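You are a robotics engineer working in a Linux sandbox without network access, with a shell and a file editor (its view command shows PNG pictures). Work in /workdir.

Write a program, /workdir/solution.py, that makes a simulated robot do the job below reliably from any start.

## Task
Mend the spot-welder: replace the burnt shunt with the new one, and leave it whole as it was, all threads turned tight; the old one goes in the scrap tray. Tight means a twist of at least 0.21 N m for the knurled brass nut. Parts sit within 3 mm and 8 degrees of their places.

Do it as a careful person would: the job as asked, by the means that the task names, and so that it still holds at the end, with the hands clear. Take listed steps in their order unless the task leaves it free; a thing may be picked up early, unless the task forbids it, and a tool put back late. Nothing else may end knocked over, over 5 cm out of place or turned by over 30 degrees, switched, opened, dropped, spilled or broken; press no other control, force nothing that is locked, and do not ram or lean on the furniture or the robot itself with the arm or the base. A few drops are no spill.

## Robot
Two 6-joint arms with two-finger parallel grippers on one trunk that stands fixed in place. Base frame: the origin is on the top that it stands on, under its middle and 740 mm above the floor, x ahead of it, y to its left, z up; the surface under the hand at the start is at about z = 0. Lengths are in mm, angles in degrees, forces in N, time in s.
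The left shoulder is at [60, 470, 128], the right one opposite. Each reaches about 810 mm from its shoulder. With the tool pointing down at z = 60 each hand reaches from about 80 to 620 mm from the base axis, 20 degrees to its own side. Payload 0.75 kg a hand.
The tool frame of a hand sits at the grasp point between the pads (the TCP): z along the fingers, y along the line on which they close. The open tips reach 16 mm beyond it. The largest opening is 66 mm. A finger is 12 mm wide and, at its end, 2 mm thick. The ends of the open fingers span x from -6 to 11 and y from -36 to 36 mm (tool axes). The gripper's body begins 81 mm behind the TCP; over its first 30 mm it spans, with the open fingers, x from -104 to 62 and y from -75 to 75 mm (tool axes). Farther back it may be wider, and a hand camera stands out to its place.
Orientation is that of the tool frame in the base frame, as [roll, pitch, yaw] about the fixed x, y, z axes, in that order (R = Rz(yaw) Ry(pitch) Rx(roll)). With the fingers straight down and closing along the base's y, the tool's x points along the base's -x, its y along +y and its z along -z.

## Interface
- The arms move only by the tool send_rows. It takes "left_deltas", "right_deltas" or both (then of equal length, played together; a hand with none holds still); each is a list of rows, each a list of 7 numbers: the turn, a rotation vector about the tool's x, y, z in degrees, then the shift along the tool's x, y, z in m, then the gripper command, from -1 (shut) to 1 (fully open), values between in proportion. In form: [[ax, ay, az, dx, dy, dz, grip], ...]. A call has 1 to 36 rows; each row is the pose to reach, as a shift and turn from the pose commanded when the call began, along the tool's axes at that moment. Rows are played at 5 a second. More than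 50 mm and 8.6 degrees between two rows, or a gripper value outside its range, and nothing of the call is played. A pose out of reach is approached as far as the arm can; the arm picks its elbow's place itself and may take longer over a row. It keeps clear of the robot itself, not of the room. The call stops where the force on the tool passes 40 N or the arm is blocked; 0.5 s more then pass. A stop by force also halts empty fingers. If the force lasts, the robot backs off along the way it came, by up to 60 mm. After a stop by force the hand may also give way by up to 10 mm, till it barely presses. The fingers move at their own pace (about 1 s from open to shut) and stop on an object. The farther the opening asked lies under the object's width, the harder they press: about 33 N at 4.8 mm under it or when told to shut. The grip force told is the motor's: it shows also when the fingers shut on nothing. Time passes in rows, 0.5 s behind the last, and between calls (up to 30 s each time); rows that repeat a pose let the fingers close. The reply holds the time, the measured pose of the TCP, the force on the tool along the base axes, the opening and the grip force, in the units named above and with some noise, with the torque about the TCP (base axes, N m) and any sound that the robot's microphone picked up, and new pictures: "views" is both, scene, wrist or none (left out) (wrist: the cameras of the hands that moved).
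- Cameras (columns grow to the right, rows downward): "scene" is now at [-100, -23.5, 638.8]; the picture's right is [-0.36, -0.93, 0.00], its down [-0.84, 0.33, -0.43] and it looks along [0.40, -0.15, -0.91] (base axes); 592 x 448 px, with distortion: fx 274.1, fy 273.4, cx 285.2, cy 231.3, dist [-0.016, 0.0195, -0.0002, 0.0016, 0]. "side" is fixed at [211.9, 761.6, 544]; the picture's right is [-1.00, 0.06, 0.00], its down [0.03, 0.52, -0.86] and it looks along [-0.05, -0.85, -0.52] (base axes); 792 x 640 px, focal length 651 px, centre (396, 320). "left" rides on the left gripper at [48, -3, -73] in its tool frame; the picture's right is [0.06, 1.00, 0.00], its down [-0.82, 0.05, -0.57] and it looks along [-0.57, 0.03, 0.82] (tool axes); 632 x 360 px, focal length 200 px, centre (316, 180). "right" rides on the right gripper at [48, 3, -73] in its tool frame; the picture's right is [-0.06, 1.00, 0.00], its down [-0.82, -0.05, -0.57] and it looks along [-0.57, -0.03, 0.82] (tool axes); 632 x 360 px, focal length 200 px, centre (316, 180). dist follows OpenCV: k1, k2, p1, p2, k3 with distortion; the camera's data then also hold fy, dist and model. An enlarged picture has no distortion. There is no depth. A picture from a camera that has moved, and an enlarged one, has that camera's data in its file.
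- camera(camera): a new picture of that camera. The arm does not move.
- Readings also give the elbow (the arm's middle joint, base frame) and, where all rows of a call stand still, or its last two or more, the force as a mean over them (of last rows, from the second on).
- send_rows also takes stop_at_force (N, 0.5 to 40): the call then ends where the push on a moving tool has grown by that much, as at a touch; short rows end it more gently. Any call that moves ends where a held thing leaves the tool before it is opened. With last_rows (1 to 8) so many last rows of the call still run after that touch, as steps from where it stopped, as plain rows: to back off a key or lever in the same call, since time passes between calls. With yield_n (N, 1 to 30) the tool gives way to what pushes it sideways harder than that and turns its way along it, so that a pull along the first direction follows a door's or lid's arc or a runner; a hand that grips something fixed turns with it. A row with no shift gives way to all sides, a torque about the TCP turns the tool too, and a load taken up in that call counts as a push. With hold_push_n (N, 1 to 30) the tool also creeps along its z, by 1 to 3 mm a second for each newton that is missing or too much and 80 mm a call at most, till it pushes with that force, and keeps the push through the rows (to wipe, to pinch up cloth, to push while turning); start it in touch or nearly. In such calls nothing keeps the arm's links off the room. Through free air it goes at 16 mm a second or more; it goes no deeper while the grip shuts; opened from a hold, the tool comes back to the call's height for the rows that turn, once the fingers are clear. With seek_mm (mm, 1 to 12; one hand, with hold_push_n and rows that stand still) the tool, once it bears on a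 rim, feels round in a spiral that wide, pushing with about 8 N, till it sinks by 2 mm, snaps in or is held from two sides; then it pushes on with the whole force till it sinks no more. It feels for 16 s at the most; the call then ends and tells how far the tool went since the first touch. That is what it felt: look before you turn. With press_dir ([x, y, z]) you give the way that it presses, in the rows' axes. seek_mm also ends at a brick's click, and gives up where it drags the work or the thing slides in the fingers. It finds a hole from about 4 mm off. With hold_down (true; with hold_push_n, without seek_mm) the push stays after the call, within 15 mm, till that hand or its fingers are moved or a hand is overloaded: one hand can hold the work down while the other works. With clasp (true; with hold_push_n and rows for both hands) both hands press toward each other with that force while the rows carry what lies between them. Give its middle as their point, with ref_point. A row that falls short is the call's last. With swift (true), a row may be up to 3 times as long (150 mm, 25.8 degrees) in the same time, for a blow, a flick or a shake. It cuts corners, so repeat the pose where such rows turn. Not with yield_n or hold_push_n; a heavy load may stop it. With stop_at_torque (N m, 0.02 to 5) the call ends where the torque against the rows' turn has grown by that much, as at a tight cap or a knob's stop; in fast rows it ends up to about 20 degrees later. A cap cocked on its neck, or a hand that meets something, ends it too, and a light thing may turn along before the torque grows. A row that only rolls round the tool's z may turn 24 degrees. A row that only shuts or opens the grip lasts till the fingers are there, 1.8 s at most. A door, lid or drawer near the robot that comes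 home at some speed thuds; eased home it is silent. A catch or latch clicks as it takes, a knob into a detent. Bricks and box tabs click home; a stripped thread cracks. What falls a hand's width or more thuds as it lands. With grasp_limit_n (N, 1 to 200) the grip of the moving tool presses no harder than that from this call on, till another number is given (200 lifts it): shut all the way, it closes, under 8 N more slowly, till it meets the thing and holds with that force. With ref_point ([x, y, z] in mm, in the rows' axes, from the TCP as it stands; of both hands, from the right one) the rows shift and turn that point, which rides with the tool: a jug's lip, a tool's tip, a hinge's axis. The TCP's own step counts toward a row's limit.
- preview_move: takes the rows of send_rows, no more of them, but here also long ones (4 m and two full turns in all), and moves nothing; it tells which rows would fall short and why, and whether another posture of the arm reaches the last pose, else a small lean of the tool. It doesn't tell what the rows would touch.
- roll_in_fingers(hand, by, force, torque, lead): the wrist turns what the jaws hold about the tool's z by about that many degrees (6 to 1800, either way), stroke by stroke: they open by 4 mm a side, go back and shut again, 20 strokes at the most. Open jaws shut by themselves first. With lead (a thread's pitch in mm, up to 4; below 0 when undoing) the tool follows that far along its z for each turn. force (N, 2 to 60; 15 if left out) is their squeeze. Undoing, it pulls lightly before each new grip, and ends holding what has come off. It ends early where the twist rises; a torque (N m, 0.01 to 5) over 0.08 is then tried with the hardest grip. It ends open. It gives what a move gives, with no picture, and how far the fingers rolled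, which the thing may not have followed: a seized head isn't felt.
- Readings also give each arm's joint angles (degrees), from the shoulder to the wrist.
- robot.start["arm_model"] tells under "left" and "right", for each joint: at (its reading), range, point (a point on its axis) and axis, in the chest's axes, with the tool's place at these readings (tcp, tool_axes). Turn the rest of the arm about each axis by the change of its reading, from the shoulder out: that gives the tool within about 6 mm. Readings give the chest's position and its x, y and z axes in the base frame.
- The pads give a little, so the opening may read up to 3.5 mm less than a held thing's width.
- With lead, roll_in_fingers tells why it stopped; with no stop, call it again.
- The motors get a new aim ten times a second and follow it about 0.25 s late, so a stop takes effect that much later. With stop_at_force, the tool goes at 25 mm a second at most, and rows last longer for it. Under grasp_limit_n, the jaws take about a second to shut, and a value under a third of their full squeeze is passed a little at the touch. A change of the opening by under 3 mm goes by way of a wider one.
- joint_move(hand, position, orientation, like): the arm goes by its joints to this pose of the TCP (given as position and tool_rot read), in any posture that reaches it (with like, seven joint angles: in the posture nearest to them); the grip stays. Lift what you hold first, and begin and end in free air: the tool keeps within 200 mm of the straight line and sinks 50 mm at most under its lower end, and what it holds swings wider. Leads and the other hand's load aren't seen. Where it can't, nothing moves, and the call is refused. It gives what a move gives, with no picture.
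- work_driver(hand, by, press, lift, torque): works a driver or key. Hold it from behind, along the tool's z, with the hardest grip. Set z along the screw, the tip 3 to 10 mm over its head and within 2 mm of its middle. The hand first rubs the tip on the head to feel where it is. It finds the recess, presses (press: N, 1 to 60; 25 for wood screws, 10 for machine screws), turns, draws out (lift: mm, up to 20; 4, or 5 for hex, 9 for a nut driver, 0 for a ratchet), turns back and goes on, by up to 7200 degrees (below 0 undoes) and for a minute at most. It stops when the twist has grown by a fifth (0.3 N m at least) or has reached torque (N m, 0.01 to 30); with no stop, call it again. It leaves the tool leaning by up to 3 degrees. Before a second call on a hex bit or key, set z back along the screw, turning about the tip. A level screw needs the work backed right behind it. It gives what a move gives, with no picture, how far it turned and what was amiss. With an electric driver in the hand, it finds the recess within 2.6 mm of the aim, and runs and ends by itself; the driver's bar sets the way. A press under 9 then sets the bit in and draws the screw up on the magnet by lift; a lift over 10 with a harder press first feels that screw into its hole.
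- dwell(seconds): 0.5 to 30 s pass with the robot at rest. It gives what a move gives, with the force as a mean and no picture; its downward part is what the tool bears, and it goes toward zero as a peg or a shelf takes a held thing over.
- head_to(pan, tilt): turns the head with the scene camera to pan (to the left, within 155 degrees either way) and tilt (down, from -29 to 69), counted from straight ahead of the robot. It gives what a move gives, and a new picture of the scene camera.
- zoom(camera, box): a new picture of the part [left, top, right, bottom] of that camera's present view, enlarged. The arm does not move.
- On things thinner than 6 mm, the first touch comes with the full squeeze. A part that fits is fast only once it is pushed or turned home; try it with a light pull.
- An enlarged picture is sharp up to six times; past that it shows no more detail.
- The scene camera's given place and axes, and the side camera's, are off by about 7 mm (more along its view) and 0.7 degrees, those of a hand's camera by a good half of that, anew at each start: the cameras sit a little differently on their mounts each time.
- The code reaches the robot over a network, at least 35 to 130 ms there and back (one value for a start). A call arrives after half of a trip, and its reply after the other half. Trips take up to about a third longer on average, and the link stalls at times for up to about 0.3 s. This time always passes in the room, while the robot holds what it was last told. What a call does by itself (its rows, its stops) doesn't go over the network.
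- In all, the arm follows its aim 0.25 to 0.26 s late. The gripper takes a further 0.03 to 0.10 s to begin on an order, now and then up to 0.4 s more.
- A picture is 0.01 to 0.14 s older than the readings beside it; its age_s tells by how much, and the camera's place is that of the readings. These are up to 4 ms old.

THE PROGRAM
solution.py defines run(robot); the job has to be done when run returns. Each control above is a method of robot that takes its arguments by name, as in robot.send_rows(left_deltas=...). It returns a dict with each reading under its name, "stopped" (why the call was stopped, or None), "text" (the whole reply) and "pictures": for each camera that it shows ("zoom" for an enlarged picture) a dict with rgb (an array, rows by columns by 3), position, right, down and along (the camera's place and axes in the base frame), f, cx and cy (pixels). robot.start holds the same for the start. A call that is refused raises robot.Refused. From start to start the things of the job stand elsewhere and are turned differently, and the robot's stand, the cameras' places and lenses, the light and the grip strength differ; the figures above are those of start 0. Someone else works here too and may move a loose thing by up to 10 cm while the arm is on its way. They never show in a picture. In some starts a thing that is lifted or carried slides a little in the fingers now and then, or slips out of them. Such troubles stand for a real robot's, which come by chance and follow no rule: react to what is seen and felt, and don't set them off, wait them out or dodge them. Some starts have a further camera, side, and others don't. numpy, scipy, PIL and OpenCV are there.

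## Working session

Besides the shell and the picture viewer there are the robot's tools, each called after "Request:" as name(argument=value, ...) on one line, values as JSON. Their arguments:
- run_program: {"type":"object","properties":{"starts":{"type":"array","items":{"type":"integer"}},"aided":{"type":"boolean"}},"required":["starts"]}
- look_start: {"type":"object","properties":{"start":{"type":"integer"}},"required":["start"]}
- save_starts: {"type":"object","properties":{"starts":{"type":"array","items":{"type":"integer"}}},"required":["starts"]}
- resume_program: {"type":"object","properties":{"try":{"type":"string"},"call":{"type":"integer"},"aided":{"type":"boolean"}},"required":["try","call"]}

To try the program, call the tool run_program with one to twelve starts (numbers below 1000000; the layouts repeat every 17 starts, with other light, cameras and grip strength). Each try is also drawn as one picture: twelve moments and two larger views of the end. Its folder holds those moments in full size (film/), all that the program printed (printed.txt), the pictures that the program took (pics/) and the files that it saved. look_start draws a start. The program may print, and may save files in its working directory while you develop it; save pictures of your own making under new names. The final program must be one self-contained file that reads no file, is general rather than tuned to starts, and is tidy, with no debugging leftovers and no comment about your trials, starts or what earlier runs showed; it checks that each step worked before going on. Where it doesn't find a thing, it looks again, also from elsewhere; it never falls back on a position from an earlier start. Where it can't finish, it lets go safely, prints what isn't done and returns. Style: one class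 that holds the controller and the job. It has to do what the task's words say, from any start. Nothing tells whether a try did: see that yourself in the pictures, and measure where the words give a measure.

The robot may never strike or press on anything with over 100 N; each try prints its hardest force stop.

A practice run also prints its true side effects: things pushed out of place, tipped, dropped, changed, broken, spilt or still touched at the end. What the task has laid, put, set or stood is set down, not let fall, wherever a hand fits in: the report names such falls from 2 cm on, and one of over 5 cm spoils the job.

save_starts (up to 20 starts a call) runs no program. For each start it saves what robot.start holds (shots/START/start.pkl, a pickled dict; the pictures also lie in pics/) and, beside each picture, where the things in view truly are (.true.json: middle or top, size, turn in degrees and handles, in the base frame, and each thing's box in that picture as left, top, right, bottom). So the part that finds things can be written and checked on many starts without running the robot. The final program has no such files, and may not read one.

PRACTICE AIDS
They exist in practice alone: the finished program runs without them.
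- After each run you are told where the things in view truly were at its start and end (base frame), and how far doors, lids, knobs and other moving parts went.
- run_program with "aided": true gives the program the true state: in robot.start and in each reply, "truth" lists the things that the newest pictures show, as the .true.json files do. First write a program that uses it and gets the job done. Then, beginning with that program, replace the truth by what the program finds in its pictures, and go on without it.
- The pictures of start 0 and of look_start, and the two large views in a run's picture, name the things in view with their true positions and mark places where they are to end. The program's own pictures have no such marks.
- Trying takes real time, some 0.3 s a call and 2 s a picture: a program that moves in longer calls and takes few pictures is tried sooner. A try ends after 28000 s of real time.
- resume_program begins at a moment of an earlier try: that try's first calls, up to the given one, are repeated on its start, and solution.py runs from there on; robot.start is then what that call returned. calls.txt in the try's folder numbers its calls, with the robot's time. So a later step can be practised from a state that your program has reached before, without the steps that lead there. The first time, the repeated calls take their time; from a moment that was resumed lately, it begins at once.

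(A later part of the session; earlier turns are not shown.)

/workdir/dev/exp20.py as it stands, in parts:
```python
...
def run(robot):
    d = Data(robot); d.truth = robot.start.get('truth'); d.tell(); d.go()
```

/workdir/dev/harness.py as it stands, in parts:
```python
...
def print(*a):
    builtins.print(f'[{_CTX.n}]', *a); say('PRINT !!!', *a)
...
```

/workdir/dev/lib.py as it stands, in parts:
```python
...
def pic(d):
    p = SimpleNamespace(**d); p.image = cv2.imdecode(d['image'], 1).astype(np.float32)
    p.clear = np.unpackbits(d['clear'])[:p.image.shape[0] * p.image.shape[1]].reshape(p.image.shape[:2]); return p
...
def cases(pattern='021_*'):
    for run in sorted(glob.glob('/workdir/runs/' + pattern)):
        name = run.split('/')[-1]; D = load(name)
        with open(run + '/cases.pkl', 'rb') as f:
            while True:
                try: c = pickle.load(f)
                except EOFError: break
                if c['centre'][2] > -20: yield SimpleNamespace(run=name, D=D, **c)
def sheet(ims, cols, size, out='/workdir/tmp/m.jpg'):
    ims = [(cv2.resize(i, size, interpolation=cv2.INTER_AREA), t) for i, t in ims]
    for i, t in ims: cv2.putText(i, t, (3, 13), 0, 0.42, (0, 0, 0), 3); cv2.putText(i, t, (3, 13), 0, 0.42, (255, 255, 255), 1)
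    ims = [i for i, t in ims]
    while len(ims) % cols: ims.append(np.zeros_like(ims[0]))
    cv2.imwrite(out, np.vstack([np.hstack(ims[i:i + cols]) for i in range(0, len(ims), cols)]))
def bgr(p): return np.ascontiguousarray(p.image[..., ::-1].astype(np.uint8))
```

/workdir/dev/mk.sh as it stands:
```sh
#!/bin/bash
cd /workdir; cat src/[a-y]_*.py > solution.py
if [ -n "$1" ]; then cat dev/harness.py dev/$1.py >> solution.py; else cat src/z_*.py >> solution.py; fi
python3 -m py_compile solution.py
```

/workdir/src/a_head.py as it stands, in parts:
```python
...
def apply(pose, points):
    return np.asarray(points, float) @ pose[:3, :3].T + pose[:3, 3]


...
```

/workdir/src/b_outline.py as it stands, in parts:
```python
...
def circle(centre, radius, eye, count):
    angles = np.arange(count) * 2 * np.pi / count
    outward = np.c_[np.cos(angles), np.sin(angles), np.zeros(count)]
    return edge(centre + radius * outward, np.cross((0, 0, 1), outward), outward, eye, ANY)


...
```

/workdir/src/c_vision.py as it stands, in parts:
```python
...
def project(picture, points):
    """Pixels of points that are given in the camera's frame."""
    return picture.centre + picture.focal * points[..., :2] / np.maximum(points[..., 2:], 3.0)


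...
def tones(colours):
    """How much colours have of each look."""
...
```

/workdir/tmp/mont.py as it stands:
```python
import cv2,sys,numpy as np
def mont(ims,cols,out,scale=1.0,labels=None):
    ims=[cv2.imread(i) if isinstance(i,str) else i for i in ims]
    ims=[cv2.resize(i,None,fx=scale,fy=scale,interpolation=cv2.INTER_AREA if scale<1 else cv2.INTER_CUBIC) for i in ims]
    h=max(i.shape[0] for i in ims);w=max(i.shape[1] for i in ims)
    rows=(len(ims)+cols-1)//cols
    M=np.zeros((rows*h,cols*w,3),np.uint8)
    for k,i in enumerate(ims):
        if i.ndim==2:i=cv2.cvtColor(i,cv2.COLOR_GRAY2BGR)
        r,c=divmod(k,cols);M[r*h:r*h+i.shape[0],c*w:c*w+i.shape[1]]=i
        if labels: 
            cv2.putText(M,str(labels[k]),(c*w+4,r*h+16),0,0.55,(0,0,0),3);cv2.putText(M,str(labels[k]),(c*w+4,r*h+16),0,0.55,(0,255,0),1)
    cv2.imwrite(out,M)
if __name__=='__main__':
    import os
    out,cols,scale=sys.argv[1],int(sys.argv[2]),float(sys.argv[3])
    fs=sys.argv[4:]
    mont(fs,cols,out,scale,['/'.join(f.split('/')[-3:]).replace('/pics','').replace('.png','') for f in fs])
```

```bash
cd /workdir && ls -t tmp | head -20; cat dev/lib.py; cat tmp/t3.py; cat tmp/t1.py 2>/dev/null | head -60; cat dev/exp20.py; cat tmp/ed.py
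```

```text
v3.py
m.jpg
flt.py
mshunt3.jpg
b.txt
mshunt2.jpg
a.txt
mring2.jpg
mring3.jpg
sw.py
t3.py
m2.jpg
v2.py
v1.py
lg.sh
ed.py
m.png
a.py
l.txt
g31.jpg
import sys, pickle, glob
exec(''.join(open(f).read() for f in sorted(glob.glob('/workdir/src/[a-y]_*.py'))))
np.set_printoptions(precision=2, suppress=True, linewidth=200)
def load(run):
    out = {}
    with open(sorted(glob.glob(f'/workdir/runs/{run}*'))[0] + '/pics.pkl', 'rb') as f:
        while True:
            try: d = pickle.load(f)
            except EOFError: break
            out[d['n']] = d
    return out
def pic(d):
    p = SimpleNamespace(**d); p.image = cv2.imdecode(d['image'], 1).astype(np.float32)
    p.clear = np.unpackbits(d['clear'])[:p.image.shape[0] * p.image.shape[1]].reshape(p.image.shape[:2]); return p
def overlay(p, pose, outline, blockers=(), s=1, im=None, col=(0,255,0)):
    if im is None: im = cv2.resize(p.image[..., ::-1].astype(np.uint8), None, fx=s, fy=s, interpolation=cv2.INTER_CUBIC)
    rows = seen_edges(p, pose, outline, blockers); Q = apply(inv(p.pose) @ pose, rows[:, :3])
    for a in project(p, Q[in_view(p, Q)]): cv2.circle(im, tuple((((a + .5) * s - .5) * 16).astype(int)), 14, col, -1, cv2.LINE_AA, 4)
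    return im
def rectify(p, pose, o, u, v, nu, nv, k):
    U, V = np.meshgrid(np.arange(nu * k) / k, np.arange(nv * k) / k)
    P = np.array(o) + U[..., None] * np.array(u) + V[..., None] * np.array(v)
    return sample(p.image, project(p, apply(inv(p.pose) @ pose, P)))
def cases(pattern='021_*'):
    for run in sorted(glob.glob('/workdir/runs/' + pattern)):
        name = run.split('/')[-1]; D = load(name)
        with open(run + '/cases.pkl', 'rb') as f:
            while True:
                try: c = pickle.load(f)
                except EOFError: break
                if c['centre'][2] > -20: yield SimpleNamespace(run=name, D=D, **c)
def sheet(ims, cols, size, out='/workdir/tmp/m.jpg'):
    ims = [(cv2.resize(i, size, interpolation=cv2.INTER_AREA), t) for i, t in ims]
    for i, t in ims: cv2.putText(i, t, (3, 13), 0, 0.42, (0, 0, 0), 3); cv2.putText(i, t, (3, 13), 0, 0.42, (255, 255, 255), 1)
    ims = [i for i, t in ims]
    while len(ims) % cols: ims.append(np.zeros_like(ims[0]))
    cv2.imwrite(out, np.vstack([np.hstack(ims[i:i + cols]) for i in range(0, len(ims), cols)]))
def bgr(p): return np.ascontiguousarray(p.image[..., ::-1].astype(np.uint8))
exec(open('/workdir/dev/lib.py').read()); exec(open('/workdir/tmp/sw.py').read())
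import time
kind, which = sys.argv[1], int(sys.argv[2])
ims = []; rng = np.random.default_rng(0)
for c in cases():
    if ('shunt' in c.part) != (kind == 'shunt') or c.n[which] is None: continue
    shape = SHUNT if 'shunt' in c.part else NUT if 'nut' in c.part else COLLAR
    p = pic(c.D[c.n[which]]); t = time.time()
    blockers = [(p.welder, np.add(low, 1), np.add(high, -1)) for low, high in SOLIDS]
    ray = unit(c.centre - p.pose[:3, 3])
    mid = c.centre + rng.normal(0, 3 if shape.round else 8, 3) + ray * rng.normal(0, 15 if which == 2 else 5)
    fits = recognise(p, shape, mid, 15 if shape.round else 35, blockers)
    q = [merit(p, f) for f in fits]; k = int(np.argmax(q)); f = fits[k]
    err = apply(f.pose, (0, 0, shape.height / 2)) - c.centre
    alt = [(qq, g) for qq, g in zip(q, fits) if f.pose[:3, 2] @ g.pose[:3, 2] < 0.9 and (shape is not COLLAR or f.pose[:3, 2] @ g.pose[:3, 2] > -0.9)]
    a = max(alt, key=lambda e: e[0]) if alt else (0, f)
    print(c.run[-3:], '%-13s' % c.part, 'k', k, 'share %.2f %3d q %3d' % (f.share, f.count, q[k]), 'tilt %3d / %3d' % (tilt(f.pose), c.truth['tilt']), 'err', err.round(), '| alt q %3d tilt %3d' % (a[0], tilt(a[1].pose)), '%.1fs' % (time.time() - t), flush=True)
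    ims.append((overlay(p, f.pose, outline_of(shape), blockers), c.run[-3:] + ' ' + c.part))
sheet(ims, 8 if kind != 'shunt' else 5, (197, 150) if kind != 'shunt' else (316, 220), 'tmp/m%s%d.jpg' % (kind, which))
class Data(Dropper):
    def true_of(self, part):
        key = {'nut': 'nut', 'collar': 'collar'}.get(part.name.split()[1], part.name)
        c = [o for o in self.truth if key in o['name'] and 'centre' in o]
        others = [q.pose[:3, 3] for q in self.parts if q is not part and q.shape is part.shape and q.pose is not None]
        if part.shape.round: c = [o for o in c if norm((self.mine(o['centre']) - others[0])[:2]) > 14]
        return c[0] if c else None
    def mine(self, c): return apply(self.welder, np.array(c) - self.mid)
    def go(self):
        self.mid = np.array([o['centre'] for o in self.truth if o['name'] == 'burnt shunt'][0]) * (1, 1, 0)
        rng = np.random.default_rng(int(abs(self.state['left_position'][0] * 1000 + self.state['right_position'][1] * 10)))
        self.survey()
        for part in self.nuts + self.collars[::-1] + [self.burnt, self.spare]:
            arm = part.arm
            try:
                self.rest(self.left); self.rest(self.right)
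                if part is not self.spare and any(q.on_stud and q.shape.seat > part.shape.seat and (part is self.burnt or q.arm is arm) for q in self.parts): continue
                self.picture(); n0 = _CTX.n
                for attempt in range(3):
                    self.fuse = rng.uniform(0, 50) if rng.random() < 0.5 and not attempt and part is not self.spare else rng.uniform(30, 200 if part is not self.spare else 450)
                    try:
                        if part is self.spare: self.put_on(part)
                        elif part is self.burnt: self.scrap(part)
                        else: self.lay_aside(part)
                        break
                    except RuntimeError as e:
                        say('!!!', e); last = part.pose
                    self.rest(arm); self.picture(); n1 = _CTX.n
                    o = self.true_of(part)
                    if o is None: say('!!! HIDDEN', part.name); builtins.print('hidden', part.name); part.pose = None; break
                    c = self.mine(o['centre']); part.pose = level(c - (0, 0, part.shape.height / 2))
                    builtins.print(part.name, 'from', (inv(self.welder) @ last)[:3, 3].round(), 'to', np.array(o['centre']) - self.mid, o['yaw'], o['tilt'])
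                    if norm((c - part.seat[:3, 3])[:2]) < 3 and o['tilt'] < 5 and o['foot_top_z'][0] < 90: part.on_stud = True; continue
                    self.picture(None, c + rng.normal(0, 4, 3), 2 * part.shape.half[1] + (60 if part.shape.round else 110)); n2 = _CTX.n
                    n3 = None
                    for a in (arm, self.left if arm is self.right else self.right):
                        view = downward((c[0], c[1], 160))
                        if self.solve(a, view) is not None and norm(c[:2]) > 150:
                            self.travel(a, view); self.set_grip(a, 66); self.sight(a)
                            self.picture(a, c, 2 * part.shape.half[1] + 50); n3 = _CTX.n
                            break
                    with open('cases.pkl', 'ab') as f: pickle.dump(dict(part=part.name, n=(n0, n1, n2, n3), truth=o, centre=c, last=last), f)
                    break
            except (RuntimeError, self.robot.Refused) as e:
                say('!!! skip', e); builtins.print('skip', part.name, e)
                if arm.load: self.let_go(arm)
def run(robot):
    d = Data(robot); d.truth = robot.start.get('truth'); d.tell(); d.go()
def sub(p, *pairs):
    p='/workdir/'+p; s=open(p).read()
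    for a,b in zip(pairs[::2],pairs[1::2]):
        assert s.count(a)==1,(p,s.count(a),a)
        s=s.replace(a,b)
    open(p,'w').write(s)
def cut(p, a, b, new):
    p='/workdir/'+p; s=open(p).read(); i=s.index(a); j=s.index(b,i) if b else len(s)
    open(p,'w').write(s[:i]+new+s[j:])
```

```bash
cd /workdir && dev/mk.sh job && ls runs | tail -30
```

```text
017_start102
017_start103
017_start104
017_start105
017_start106
017_start107
018_start1
018_start106
018_start108
018_start109
018_start110
018_start111
018_start112
018_start113
018_start114
018_start115
019_start1
020_start1
021_start120
021_start121
021_start122
021_start123
021_start124
021_start125
021_start126
021_start127
021_start128
021_start129
021_start130
021_start131
```

Request:
run_program(starts=[1,102,103], aided=true)

```text
start 1: the program ran to its end; ended at 1197 s after 716 calls; force stops 0; side effects: none; picture: runs/022_start1/film.png
truly, at the start (base frame, mm): new shunt middle [377.0, 236.0, 26.0], turned -43.0 degrees; pressure collar middle [263.0, 5.0, 74.0], turned -90.0 degrees; pressure collar middle [263.0, -125.0, 74.0], turned -90.0 degrees; knurled brass nut middle [263.0, 5.0, 88.0], turned -90.0 degrees; knurled brass nut middle [263.0, -125.0, 88.0], turned -90.0 degrees; burnt shunt middle [263.0, -60.0, 88.0], turned -90.0 degrees; scrap tray top [303.0, -415.0, 4.0], turned -90.0 degrees; scrap tray middle [303.0, -415.0, 15.0], turned -90.0 degrees; leaflet middle [568.0, -105.0, 133.0], turned -94.0 degrees; mug middle [588.0, -530.0, 48.0], turned 50.0 degrees
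truly, at the end (base frame, mm): new shunt middle [264.0, -60.0, 88.0], turned 90.0 degrees; pressure collar middle [263.0, 4.0, 73.0], turned -90.0 degrees; pressure collar middle [264.0, -124.0, 73.0], turned -90.0 degrees; knurled brass nut middle [263.0, 5.0, 87.0], turned -109.0 degrees; knurled brass nut middle [263.0, -125.0, 87.0], turned 74.0 degrees; burnt shunt middle [304.0, -416.0, 30.0], turned 0.0 degrees; scrap tray top [303.0, -415.0, 4.0], turned -90.0 degrees; scrap tray middle [303.0, -415.0, 15.0], turned -90.0 degrees; mug middle [588.0, -530.0, 48.0], turned 50.0 degrees; dust mask middle [588.0, 410.0, 32.0], turned -70.0 degrees
[441] Starting the step over, as the right collar is not where it was.
[711] The welder is mended; the left nut took 0.43 N m, the right nut took 0.38 N m

start 102: the program ran to its end; ended at 1147 s after 684 calls; force stops 0; side effects: none; picture: runs/022_start102/film.png
truly, at the start (base frame, mm): new shunt middle [88.0, 121.0, 26.0], turned -96.0 degrees; pressure collar middle [263.0, 105.0, 74.0], turned -90.0 degrees; pressure collar middle [263.0, -25.0, 74.0], turned -90.0 degrees; knurled brass nut middle [263.0, 105.0, 88.0], turned -90.0 degrees; knurled brass nut middle [263.0, -25.0, 88.0], turned -90.0 degrees; burnt shunt middle [263.0, 40.0, 88.0], turned -90.0 degrees; scrap tray top [303.0, -315.0, 4.0], turned -90.0 degrees; scrap tray middle [303.0, -315.0, 15.0], turned -90.0 degrees; leaflet middle [578.0, -45.0, 133.0], turned -103.0 degrees
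truly, at the end (base frame, mm): new shunt middle [263.0, 41.0, 88.0], turned -90.0 degrees; pressure collar middle [264.0, 105.0, 73.0], turned -91.0 degrees; pressure collar middle [263.0, -25.0, 73.0], turned -90.0 degrees; knurled brass nut middle [263.0, 105.0, 87.0], turned 88.0 degrees; knurled brass nut middle [263.0, -25.0, 87.0], turned 134.0 degrees; burnt shunt middle [302.0, -314.0, 30.0], turned 0.0 degrees; scrap tray top [303.0, -315.0, 4.0], turned -90.0 degrees; scrap tray middle [303.0, -315.0, 15.0], turned -90.0 degrees; mug middle [588.0, -430.0, 48.0], turned 50.0 degrees; dust mask middle [588.0, 510.0, 32.0], turned -70.0 degrees
[459] Starting the step over, as the right nut is not where it was.
[680] The welder is mended; the left nut took 0.34 N m, the right nut took 0.38 N m

start 103: the program ran to its end; ended at 1087 s after 684 calls; force stops 0; side effects: none; picture: runs/022_start103/film.png
truly, at the start (base frame, mm): new shunt middle [377.0, 236.0, 26.0], turned -43.0 degrees; pressure collar middle [263.0, 5.0, 74.0], turned -90.0 degrees; pressure collar middle [263.0, -125.0, 74.0], turned -90.0 degrees; knurled brass nut middle [263.0, 5.0, 88.0], turned -90.0 degrees; knurled brass nut middle [263.0, -125.0, 88.0], turned -90.0 degrees; burnt shunt middle [263.0, -60.0, 88.0], turned -90.0 degrees; scrap tray top [303.0, -415.0, 4.0], turned -90.0 degrees; scrap tray middle [303.0, -415.0, 15.0], turned -90.0 degrees; leaflet middle [568.0, -105.0, 133.0], turned -94.0 degrees; mug middle [588.0, -530.0, 48.0], turned 50.0 degrees
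truly, at the end (base frame, mm): new shunt middle [263.0, -60.0, 88.0], turned 90.0 degrees; pressure collar middle [263.0, 5.0, 73.0], turned -91.0 degrees; pressure collar middle [264.0, -124.0, 73.0], turned -89.0 degrees; knurled brass nut middle [263.0, 5.0, 87.0], turned -100.0 degrees; knurled brass nut middle [263.0, -125.0, 87.0], turned 133.0 degrees; burnt shunt middle [304.0, -414.0, 30.0], turned 0.0 degrees; scrap tray top [303.0, -415.0, 4.0], turned -90.0 degrees; scrap tray middle [303.0, -415.0, 15.0], turned -90.0 degrees; mug middle [588.0, -530.0, 48.0], turned 50.0 degrees; dust mask middle [588.0, 410.0, 32.0], turned -70.0 degrees
[316] Starting the step over, as the new shunt is not where it was.
[678] The welder is mended; the left nut took 0.34 N m, the right nut took 0.35 N m
```

```bash
cd /workdir && cat tmp/v1.py tmp/v2.py tmp/v3.py; du -sh runs; df -h . | tail -1
```

```text
exec(open('/workdir/dev/lib.py').read())
D = load('018_start113')
ims = []
for n in (562, 565, 570, 576, 582, 586, 593, 621, 209):
    p = pic(D[n]); im = cv2.resize(p.image[..., ::-1].astype(np.uint8), (520, 300), interpolation=cv2.INTER_AREA); cv2.putText(im, str(n), (5, 20), 0, 0.6, (0, 255, 0)); ims.append(im); print(n, p.image.shape, p.focal)
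cv2.imwrite('tmp/m.jpg', np.vstack([np.hstack(ims[i:i + 3]) for i in (0, 3, 6)]))
print([ (o['name'], o.get('size')) for o in D[593]['truth']])
exec(open('/workdir/dev/lib.py').read())
A, B = [], []
for c in cases():
    (B if 'shunt' in c.part else A).append((bgr(pic(c.D[c.n[2]])), c.run[-3:] + ' ' + c.part + ' %d' % c.truth['tilt']))
sheet(A, 8, (197, 150), 'tmp/m.jpg'); sheet(B, 6, (263, 200), 'tmp/m2.jpg')
exec(open('/workdir/dev/lib.py').read()); exec(open('/workdir/tmp/sw.py').read())
D = load('018_start113')
P = []
for n in (582, 586, 593, 598, 621):
    p = pic(D[n]); pose = [q[1] for q in p.parts if q[0] == 'right nut'][0]
    mid = apply(pose, (0, 0, 9)) if n != 621 else p.target
    fits = recognise(p, NUT, mid, 15, []); fits = [f for f in fits if tilt(f.pose) > 90]; f = max(fits, key=lambda f: merit(p, f))
    print(n, f.share, f.count, tilt(f.pose))
    c = apply(f.pose, (0, 0, 4.5)); P.append((p, frame(c, turn((180, 0, 0))) @ frame((0, 0, -4.5))))
for foot in (4.4, 4.7, 5, 5.3, 5.6):
  for bore in (4.15, 4.3, 4.45):
    row = []
    for hub in (8.2, 8.4, 8.6, 8.8):
        NUT.below = ((foot, 14.5), (0, bore), (16.5, 14.9), (0, hub))
        row.append(sum(fit([p], pose, outline_of(NUT), [0.7] * 3 + [4] * 3, (10, 8, 5, 3)).count for p, pose in P))
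    print(foot, bore, [int(r) for r in row])
3.9G	runs
/dev/vda        252G  5.4G   76G   7% /
```

```bash
cd /workdir && cat > tmp/t4.py <<'E'
exec(open('/workdir/dev/lib.py').read())
def changes(before, after, size):
    change = cv2.GaussianBlur(tones(after.image)[..., :3] - tones(before.image)[..., :3], (0, 0), 1)
    change = cv2.GaussianBlur(np.tanh(norm(change - np.median(change, (0, 1)), axis=-1) / 0.25) ** 2, (0, 0), size / 2)
    out = change.copy(); peaks = []
    for _ in range(8):
        _, top, _, peak = cv2.minMaxLoc(change)
        peaks.append((top, np.array(peak)))
        cv2.circle(change, peak, int(2 * size), 0, -1)
    return peaks, out
ims = []
for c in cases():
    a, b = pic(c.D[c.n[0]]), pic(c.D[c.n[1]])
    sh = 'shunt' in c.part
    size = (50 if sh else 13) * b.focal / 650
    peaks, out = changes(a, b, size)
    L = apply(inv(b.pose), c.centre); u = project(b, L)
    d = [norm(p - u) * L[2] / b.focal for _, p in peaks]
    k = int(np.argmin(d))
    print(c.run[-3:], '%-13s' % c.part, b.image.shape, 'rank', k, 'dist %.0f' % d[k], 'rolled %3d' % norm((c.centre - c.last[:3, 3])[:2]), np.array([t for t, _ in peaks]).round(2))
    im = np.dstack([(out * 255).astype(np.uint8)] * 3); cv2.circle(im, tuple(u.astype(int)), 12, (0, 255, 0), 1)
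    ims.append((im, c.run[-3:] + c.part))
sheet(ims[:24], 6, (263, 200))
cv2.imwrite('tmp/m2.jpg', cv2.resize(bgr(b), None, fx=2, fy=2, interpolation=cv2.INTER_CUBIC))
E
python3 tmp/t4.py
```

```text
120 left nut      (450, 592, 3) rank 6 dist 0 rolled  59 [1.   1.   1.   1.   0.99 0.96 0.9  0.88]
120 right nut     (450, 592, 3) rank 7 dist 506 rolled  80 [1.   0.99 0.99 0.98 0.95 0.94 0.94 0.92]
120 right collar  (450, 592, 3) rank 6 dist 447 rolled  34 [1.   1.   0.99 0.99 0.95 0.94 0.93 0.92]
120 left collar   (450, 592, 3) rank 0 dist 4 rolled 122 [0.88 0.73 0.62 0.61 0.61 0.61 0.61 0.6 ]
120 burnt shunt   (450, 592, 3) rank 1 dist 23 rolled 327 [0.77 0.59 0.57 0.45 0.32 0.31 0.31 0.24]
120 new shunt     (450, 592, 3) rank 6 dist 10 rolled 181 [0.75 0.61 0.56 0.4  0.39 0.38 0.38 0.34]
121 left nut      (450, 592, 3) rank 5 dist 1 rolled 106 [1.   1.   1.   0.99 0.99 0.93 0.91 0.89]
121 right collar  (450, 592, 3) rank 1 dist 1 rolled  16 [0.74 0.74 0.71 0.71 0.65 0.63 0.61 0.6 ]
121 left collar   (450, 592, 3) rank 5 dist 587 rolled  30 [1.   1.   1.   0.99 0.93 0.92 0.91 0.88]
121 burnt shunt   (450, 592, 3) rank 1 dist 13 rolled 231 [0.77 0.64 0.63 0.51 0.36 0.25 0.22 0.19]
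121 new shunt     (450, 592, 3) rank 1 dist 11 rolled 341 [0.75 0.68 0.5  0.38 0.37 0.24 0.21 0.14]
122 right collar  (450, 592, 3) rank 7 dist 1 rolled  43 [0.78 0.77 0.75 0.73 0.68 0.67 0.66 0.66]
122 left collar   (450, 592, 3) rank 0 dist 2 rolled 104 [0.89 0.56 0.54 0.52 0.52 0.47 0.46 0.43]
122 burnt shunt   (450, 592, 3) rank 1 dist 17 rolled 235 [0.77 0.67 0.57 0.5  0.36 0.28 0.26 0.24]
122 new shunt     (450, 592, 3) rank 3 dist 25 rolled 345 [0.75 0.44 0.43 0.41 0.35 0.33 0.24 0.19]
123 left nut      (450, 592, 3) rank 2 dist 3 rolled  71 [0.99 0.96 0.95 0.94 0.84 0.73 0.7  0.67]
123 right nut     (450, 592, 3) rank 4 dist 1 rolled 209 [1.   1.   1.   0.99 0.94 0.88 0.87 0.83]
123 right collar  (450, 592, 3) rank 6 dist 2 rolled 100 [1.   1.   0.99 0.99 0.94 0.88 0.83 0.83]
123 left collar   (450, 592, 3) rank 4 dist 2 rolled  98 [0.99 0.98 0.93 0.89 0.87 0.86 0.8  0.78]
123 burnt shunt   (450, 592, 3) rank 1 dist 13 rolled 217 [0.68 0.64 0.28 0.26 0.14 0.12 0.09 0.07]
123 new shunt     (450, 592, 3) rank 1 dist 51 rolled  67 [0.72 0.62 0.2  0.14 0.08 0.05 0.05 0.05]
124 left nut      (450, 592, 3) rank 6 dist 566 rolled  76 [1.   1.   0.99 0.99 0.96 0.95 0.94 0.94]
124 right nut     (450, 592, 3) rank 1 dist 592 rolled  41 [1.   1.   0.99 0.99 0.99 0.97 0.94 0.92]
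124 right collar  (450, 592, 3) rank 0 dist 7 rolled  16 [0.77 0.59 0.52 0.5  0.46 0.43 0.42 0.41]
124 left collar   (450, 592, 3) rank 0 dist 2 rolled  53 [0.75 0.65 0.62 0.57 0.56 0.54 0.52 0.5 ]
124 burnt shunt   (450, 592, 3) rank 2 dist 14 rolled 264 [0.81 0.67 0.54 0.51 0.4  0.37 0.29 0.28]
124 new shunt     (450, 592, 3) rank 1 dist 6 rolled 170 [0.8  0.67 0.64 0.63 0.46 0.38 0.37 0.31]
125 left nut      (450, 592, 3) rank 5 dist 541 rolled  31 [1.   1.   0.99 0.98 0.97 0.96 0.91 0.9 ]
125 right nut     (450, 592, 3) rank 6 dist 2 rolled 211 [1.   1.   1.   0.99 0.98 0.96 0.94 0.93]
125 right collar  (450, 592, 3) rank 1 dist 586 rolled 172 [1.   1.   1.   0.99 0.99 0.97 0.97 0.93]
125 left collar   (450, 592, 3) rank 5 dist 491 rolled 125 [1.   0.99 0.99 0.99 0.98 0.97 0.96 0.86]
125 burnt shunt   (450, 592, 3) rank 1 dist 43 rolled 358 [0.8  0.71 0.69 0.36 0.33 0.28 0.23 0.19]
125 new shunt     (450, 592, 3) rank 3 dist 7 rolled 328 [0.83 0.62 0.39 0.27 0.26 0.2  0.18 0.13]
126 left nut      (450, 592, 3) rank 5 dist 1 rolled 109 [1.   1.   0.99 0.98 0.95 0.9  0.89 0.88]
126 right nut     (450, 592, 3) rank 0 dist 517 rolled  84 [1.   1.   0.99 0.99 0.96 0.92 0.92 0.91]
126 right collar  (450, 592, 3) rank 0 dist 533 rolled  11 [1.   0.99 0.99 0.99 0.98 0.92 0.91 0.91]
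126 left collar   (450, 592, 3) rank 6 dist 0 rolled 132 [0.99 0.99 0.98 0.97 0.92 0.87 0.84 0.82]
126 new shunt     (450, 592, 3) rank 1 dist 38 rolled   2 [0.34 0.27 0.2  0.2  0.18 0.09 0.09 0.09]
127 right nut     (450, 592, 3) rank 1 dist 723 rolled  35 [1.   1.   0.99 0.99 0.98 0.94 0.92 0.9 ]
127 right collar  (450, 592, 3) rank 0 dist 1 rolled  17 [0.77 0.69 0.58 0.55 0.52 0.51 0.47 0.46]
127 left collar   (450, 592, 3) rank 3 dist 339 rolled 301 [0.93 0.89 0.88 0.85 0.79 0.75 0.71 0.7 ]
127 burnt shunt   (450, 592, 3) rank 2 dist 21 rolled 326 [0.8  0.55 0.53 0.36 0.21 0.15 0.09 0.08]
127 new shunt     (450, 592, 3) rank 1 dist 35 rolled   2 [0.64 0.25 0.22 0.12 0.1  0.08 0.02 0.02]
128 left nut      (450, 592, 3) rank 4 dist 520 rolled 113 [1.   1.   0.99 0.99 0.99 0.96 0.96 0.87]
128 right nut     (450, 592, 3) rank 5 dist 3 rolled  47 [1.   1.   1.   0.99 0.98 0.95 0.92 0.91]
128 right collar  (450, 592, 3) rank 1 dist 549 rolled 165 [1.   1.   1.   0.99 0.99 0.92 0.91 0.89]
128 left collar   (450, 592, 3) rank 2 dist 543 rolled  26 [0.99 0.99 0.99 0.98 0.98 0.97 0.94 0.94]
128 burnt shunt   (450, 592, 3) rank 2 dist 39 rolled 355 [0.77 0.56 0.56 0.45 0.26 0.24 0.23 0.22]
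128 new shunt     (450, 592, 3) rank 2 dist 29 rolled  12 [0.79 0.64 0.64 0.54 0.33 0.29 0.24 0.21]
129 left nut      (450, 592, 3) rank 3 dist 3 rolled 106 [1.   0.99 0.84 0.83 0.78 0.73 0.7  0.32]
129 right collar  (450, 592, 3) rank 0 dist 2 rolled  51 [0.69 0.47 0.38 0.34 0.31 0.29 0.29 0.26]
129 left collar   (450, 592, 3) rank 2 dist 1 rolled 123 [1.   0.99 0.91 0.83 0.77 0.62 0.45 0.45]
129 burnt shunt   (450, 592, 3) rank 1 dist 19 rolled 195 [0.8  0.6  0.56 0.29 0.26 0.22 0.17 0.12]
129 new shunt     (450, 592, 3) rank 2 dist 6 rolled   2 [0.64 0.23 0.21 0.09 0.07 0.05 0.04 0.04]
130 left nut      (450, 592, 3) rank 4 dist 479 rolled  26 [1.   0.99 0.99 0.98 0.96 0.94 0.92 0.91]
130 right nut     (450, 592, 3) rank 1 dist 557 rolled  83 [1.   1.   0.99 0.99 0.99 0.96 0.94 0.94]
130 right collar  (450, 592, 3) rank 1 dist 575 rolled 137 [1.   1.   1.   0.99 0.99 0.95 0.94 0.92]
130 new shunt     (450, 592, 3) rank 7 dist 53 rolled 403 [0.67 0.62 0.6  0.45 0.37 0.34 0.25 0.19]
131 right nut     (450, 592, 3) rank 6 dist 3 rolled  22 [1.   1.   0.99 0.99 0.97 0.96 0.95 0.95]
131 right collar  (450, 592, 3) rank 2 dist 513 rolled  87 [1.   1.   1.   0.99 0.99 0.96 0.95 0.91]
131 left collar   (450, 592, 3) rank 0 dist 2 rolled 116 [0.88 0.66 0.58 0.57 0.55 0.54 0.53 0.52]
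131 burnt shunt   (450, 592, 3) rank 1 dist 15 rolled 271 [0.79 0.68 0.55 0.53 0.43 0.28 0.25 0.12]
131 new shunt     (450, 592, 3) rank 4 dist 272 rolled   1 [0.79 0.5  0.34 0.22 0.21 0.18 0.18 0.16]
```

View /workdir/tmp/m2.jpg

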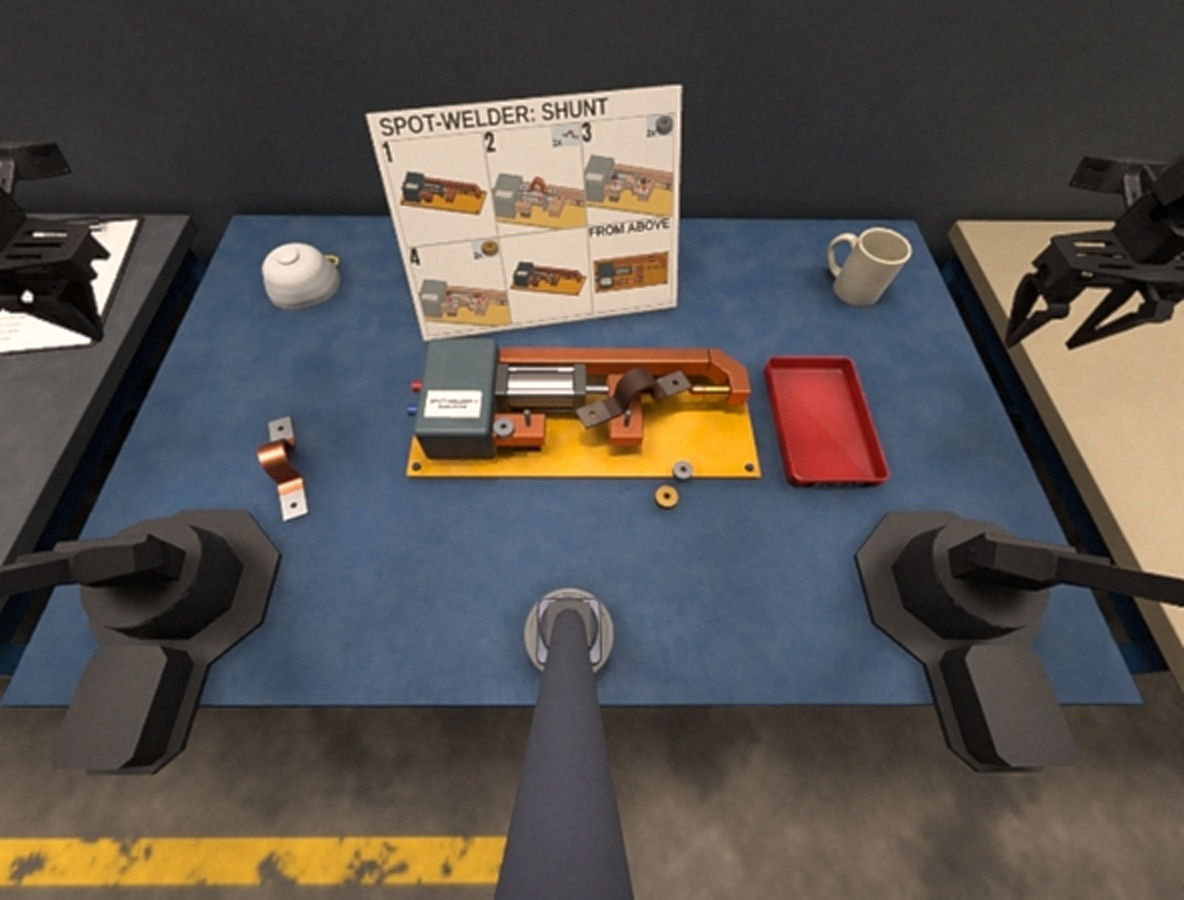

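```bash
cd /workdir && ls runs/022_start1*/snap* runs/018*/snap*end* | head -20; python3 tmp/mont.py tmp/m.jpg 1 1.3 $(ls runs/022_start1/snap*end* runs/022_start102/snap*find* runs/022_start103/snap*find*)
```

```text
runs/018_start1/snap319_end.jpg
runs/018_start106/snap691_end.jpg
runs/018_start108/snap536_end.jpg
runs/018_start109/snap676_end.jpg
runs/018_start110/snap694_end.jpg
runs/018_start111/snap362_end.jpg
runs/018_start112/snap793_end.jpg
runs/018_start113/snap909_end.jpg
runs/018_start114/snap709_end.jpg
runs/018_start115/snap663_end.jpg
runs/022_start1/snap443_find.jpg
runs/022_start1/snap716_end.jpg
runs/022_start102/snap461_find.jpg
runs/022_start102/snap684_end.jpg
runs/022_start103/snap317_find.jpg
runs/022_start103/snap683_end.jpg
```

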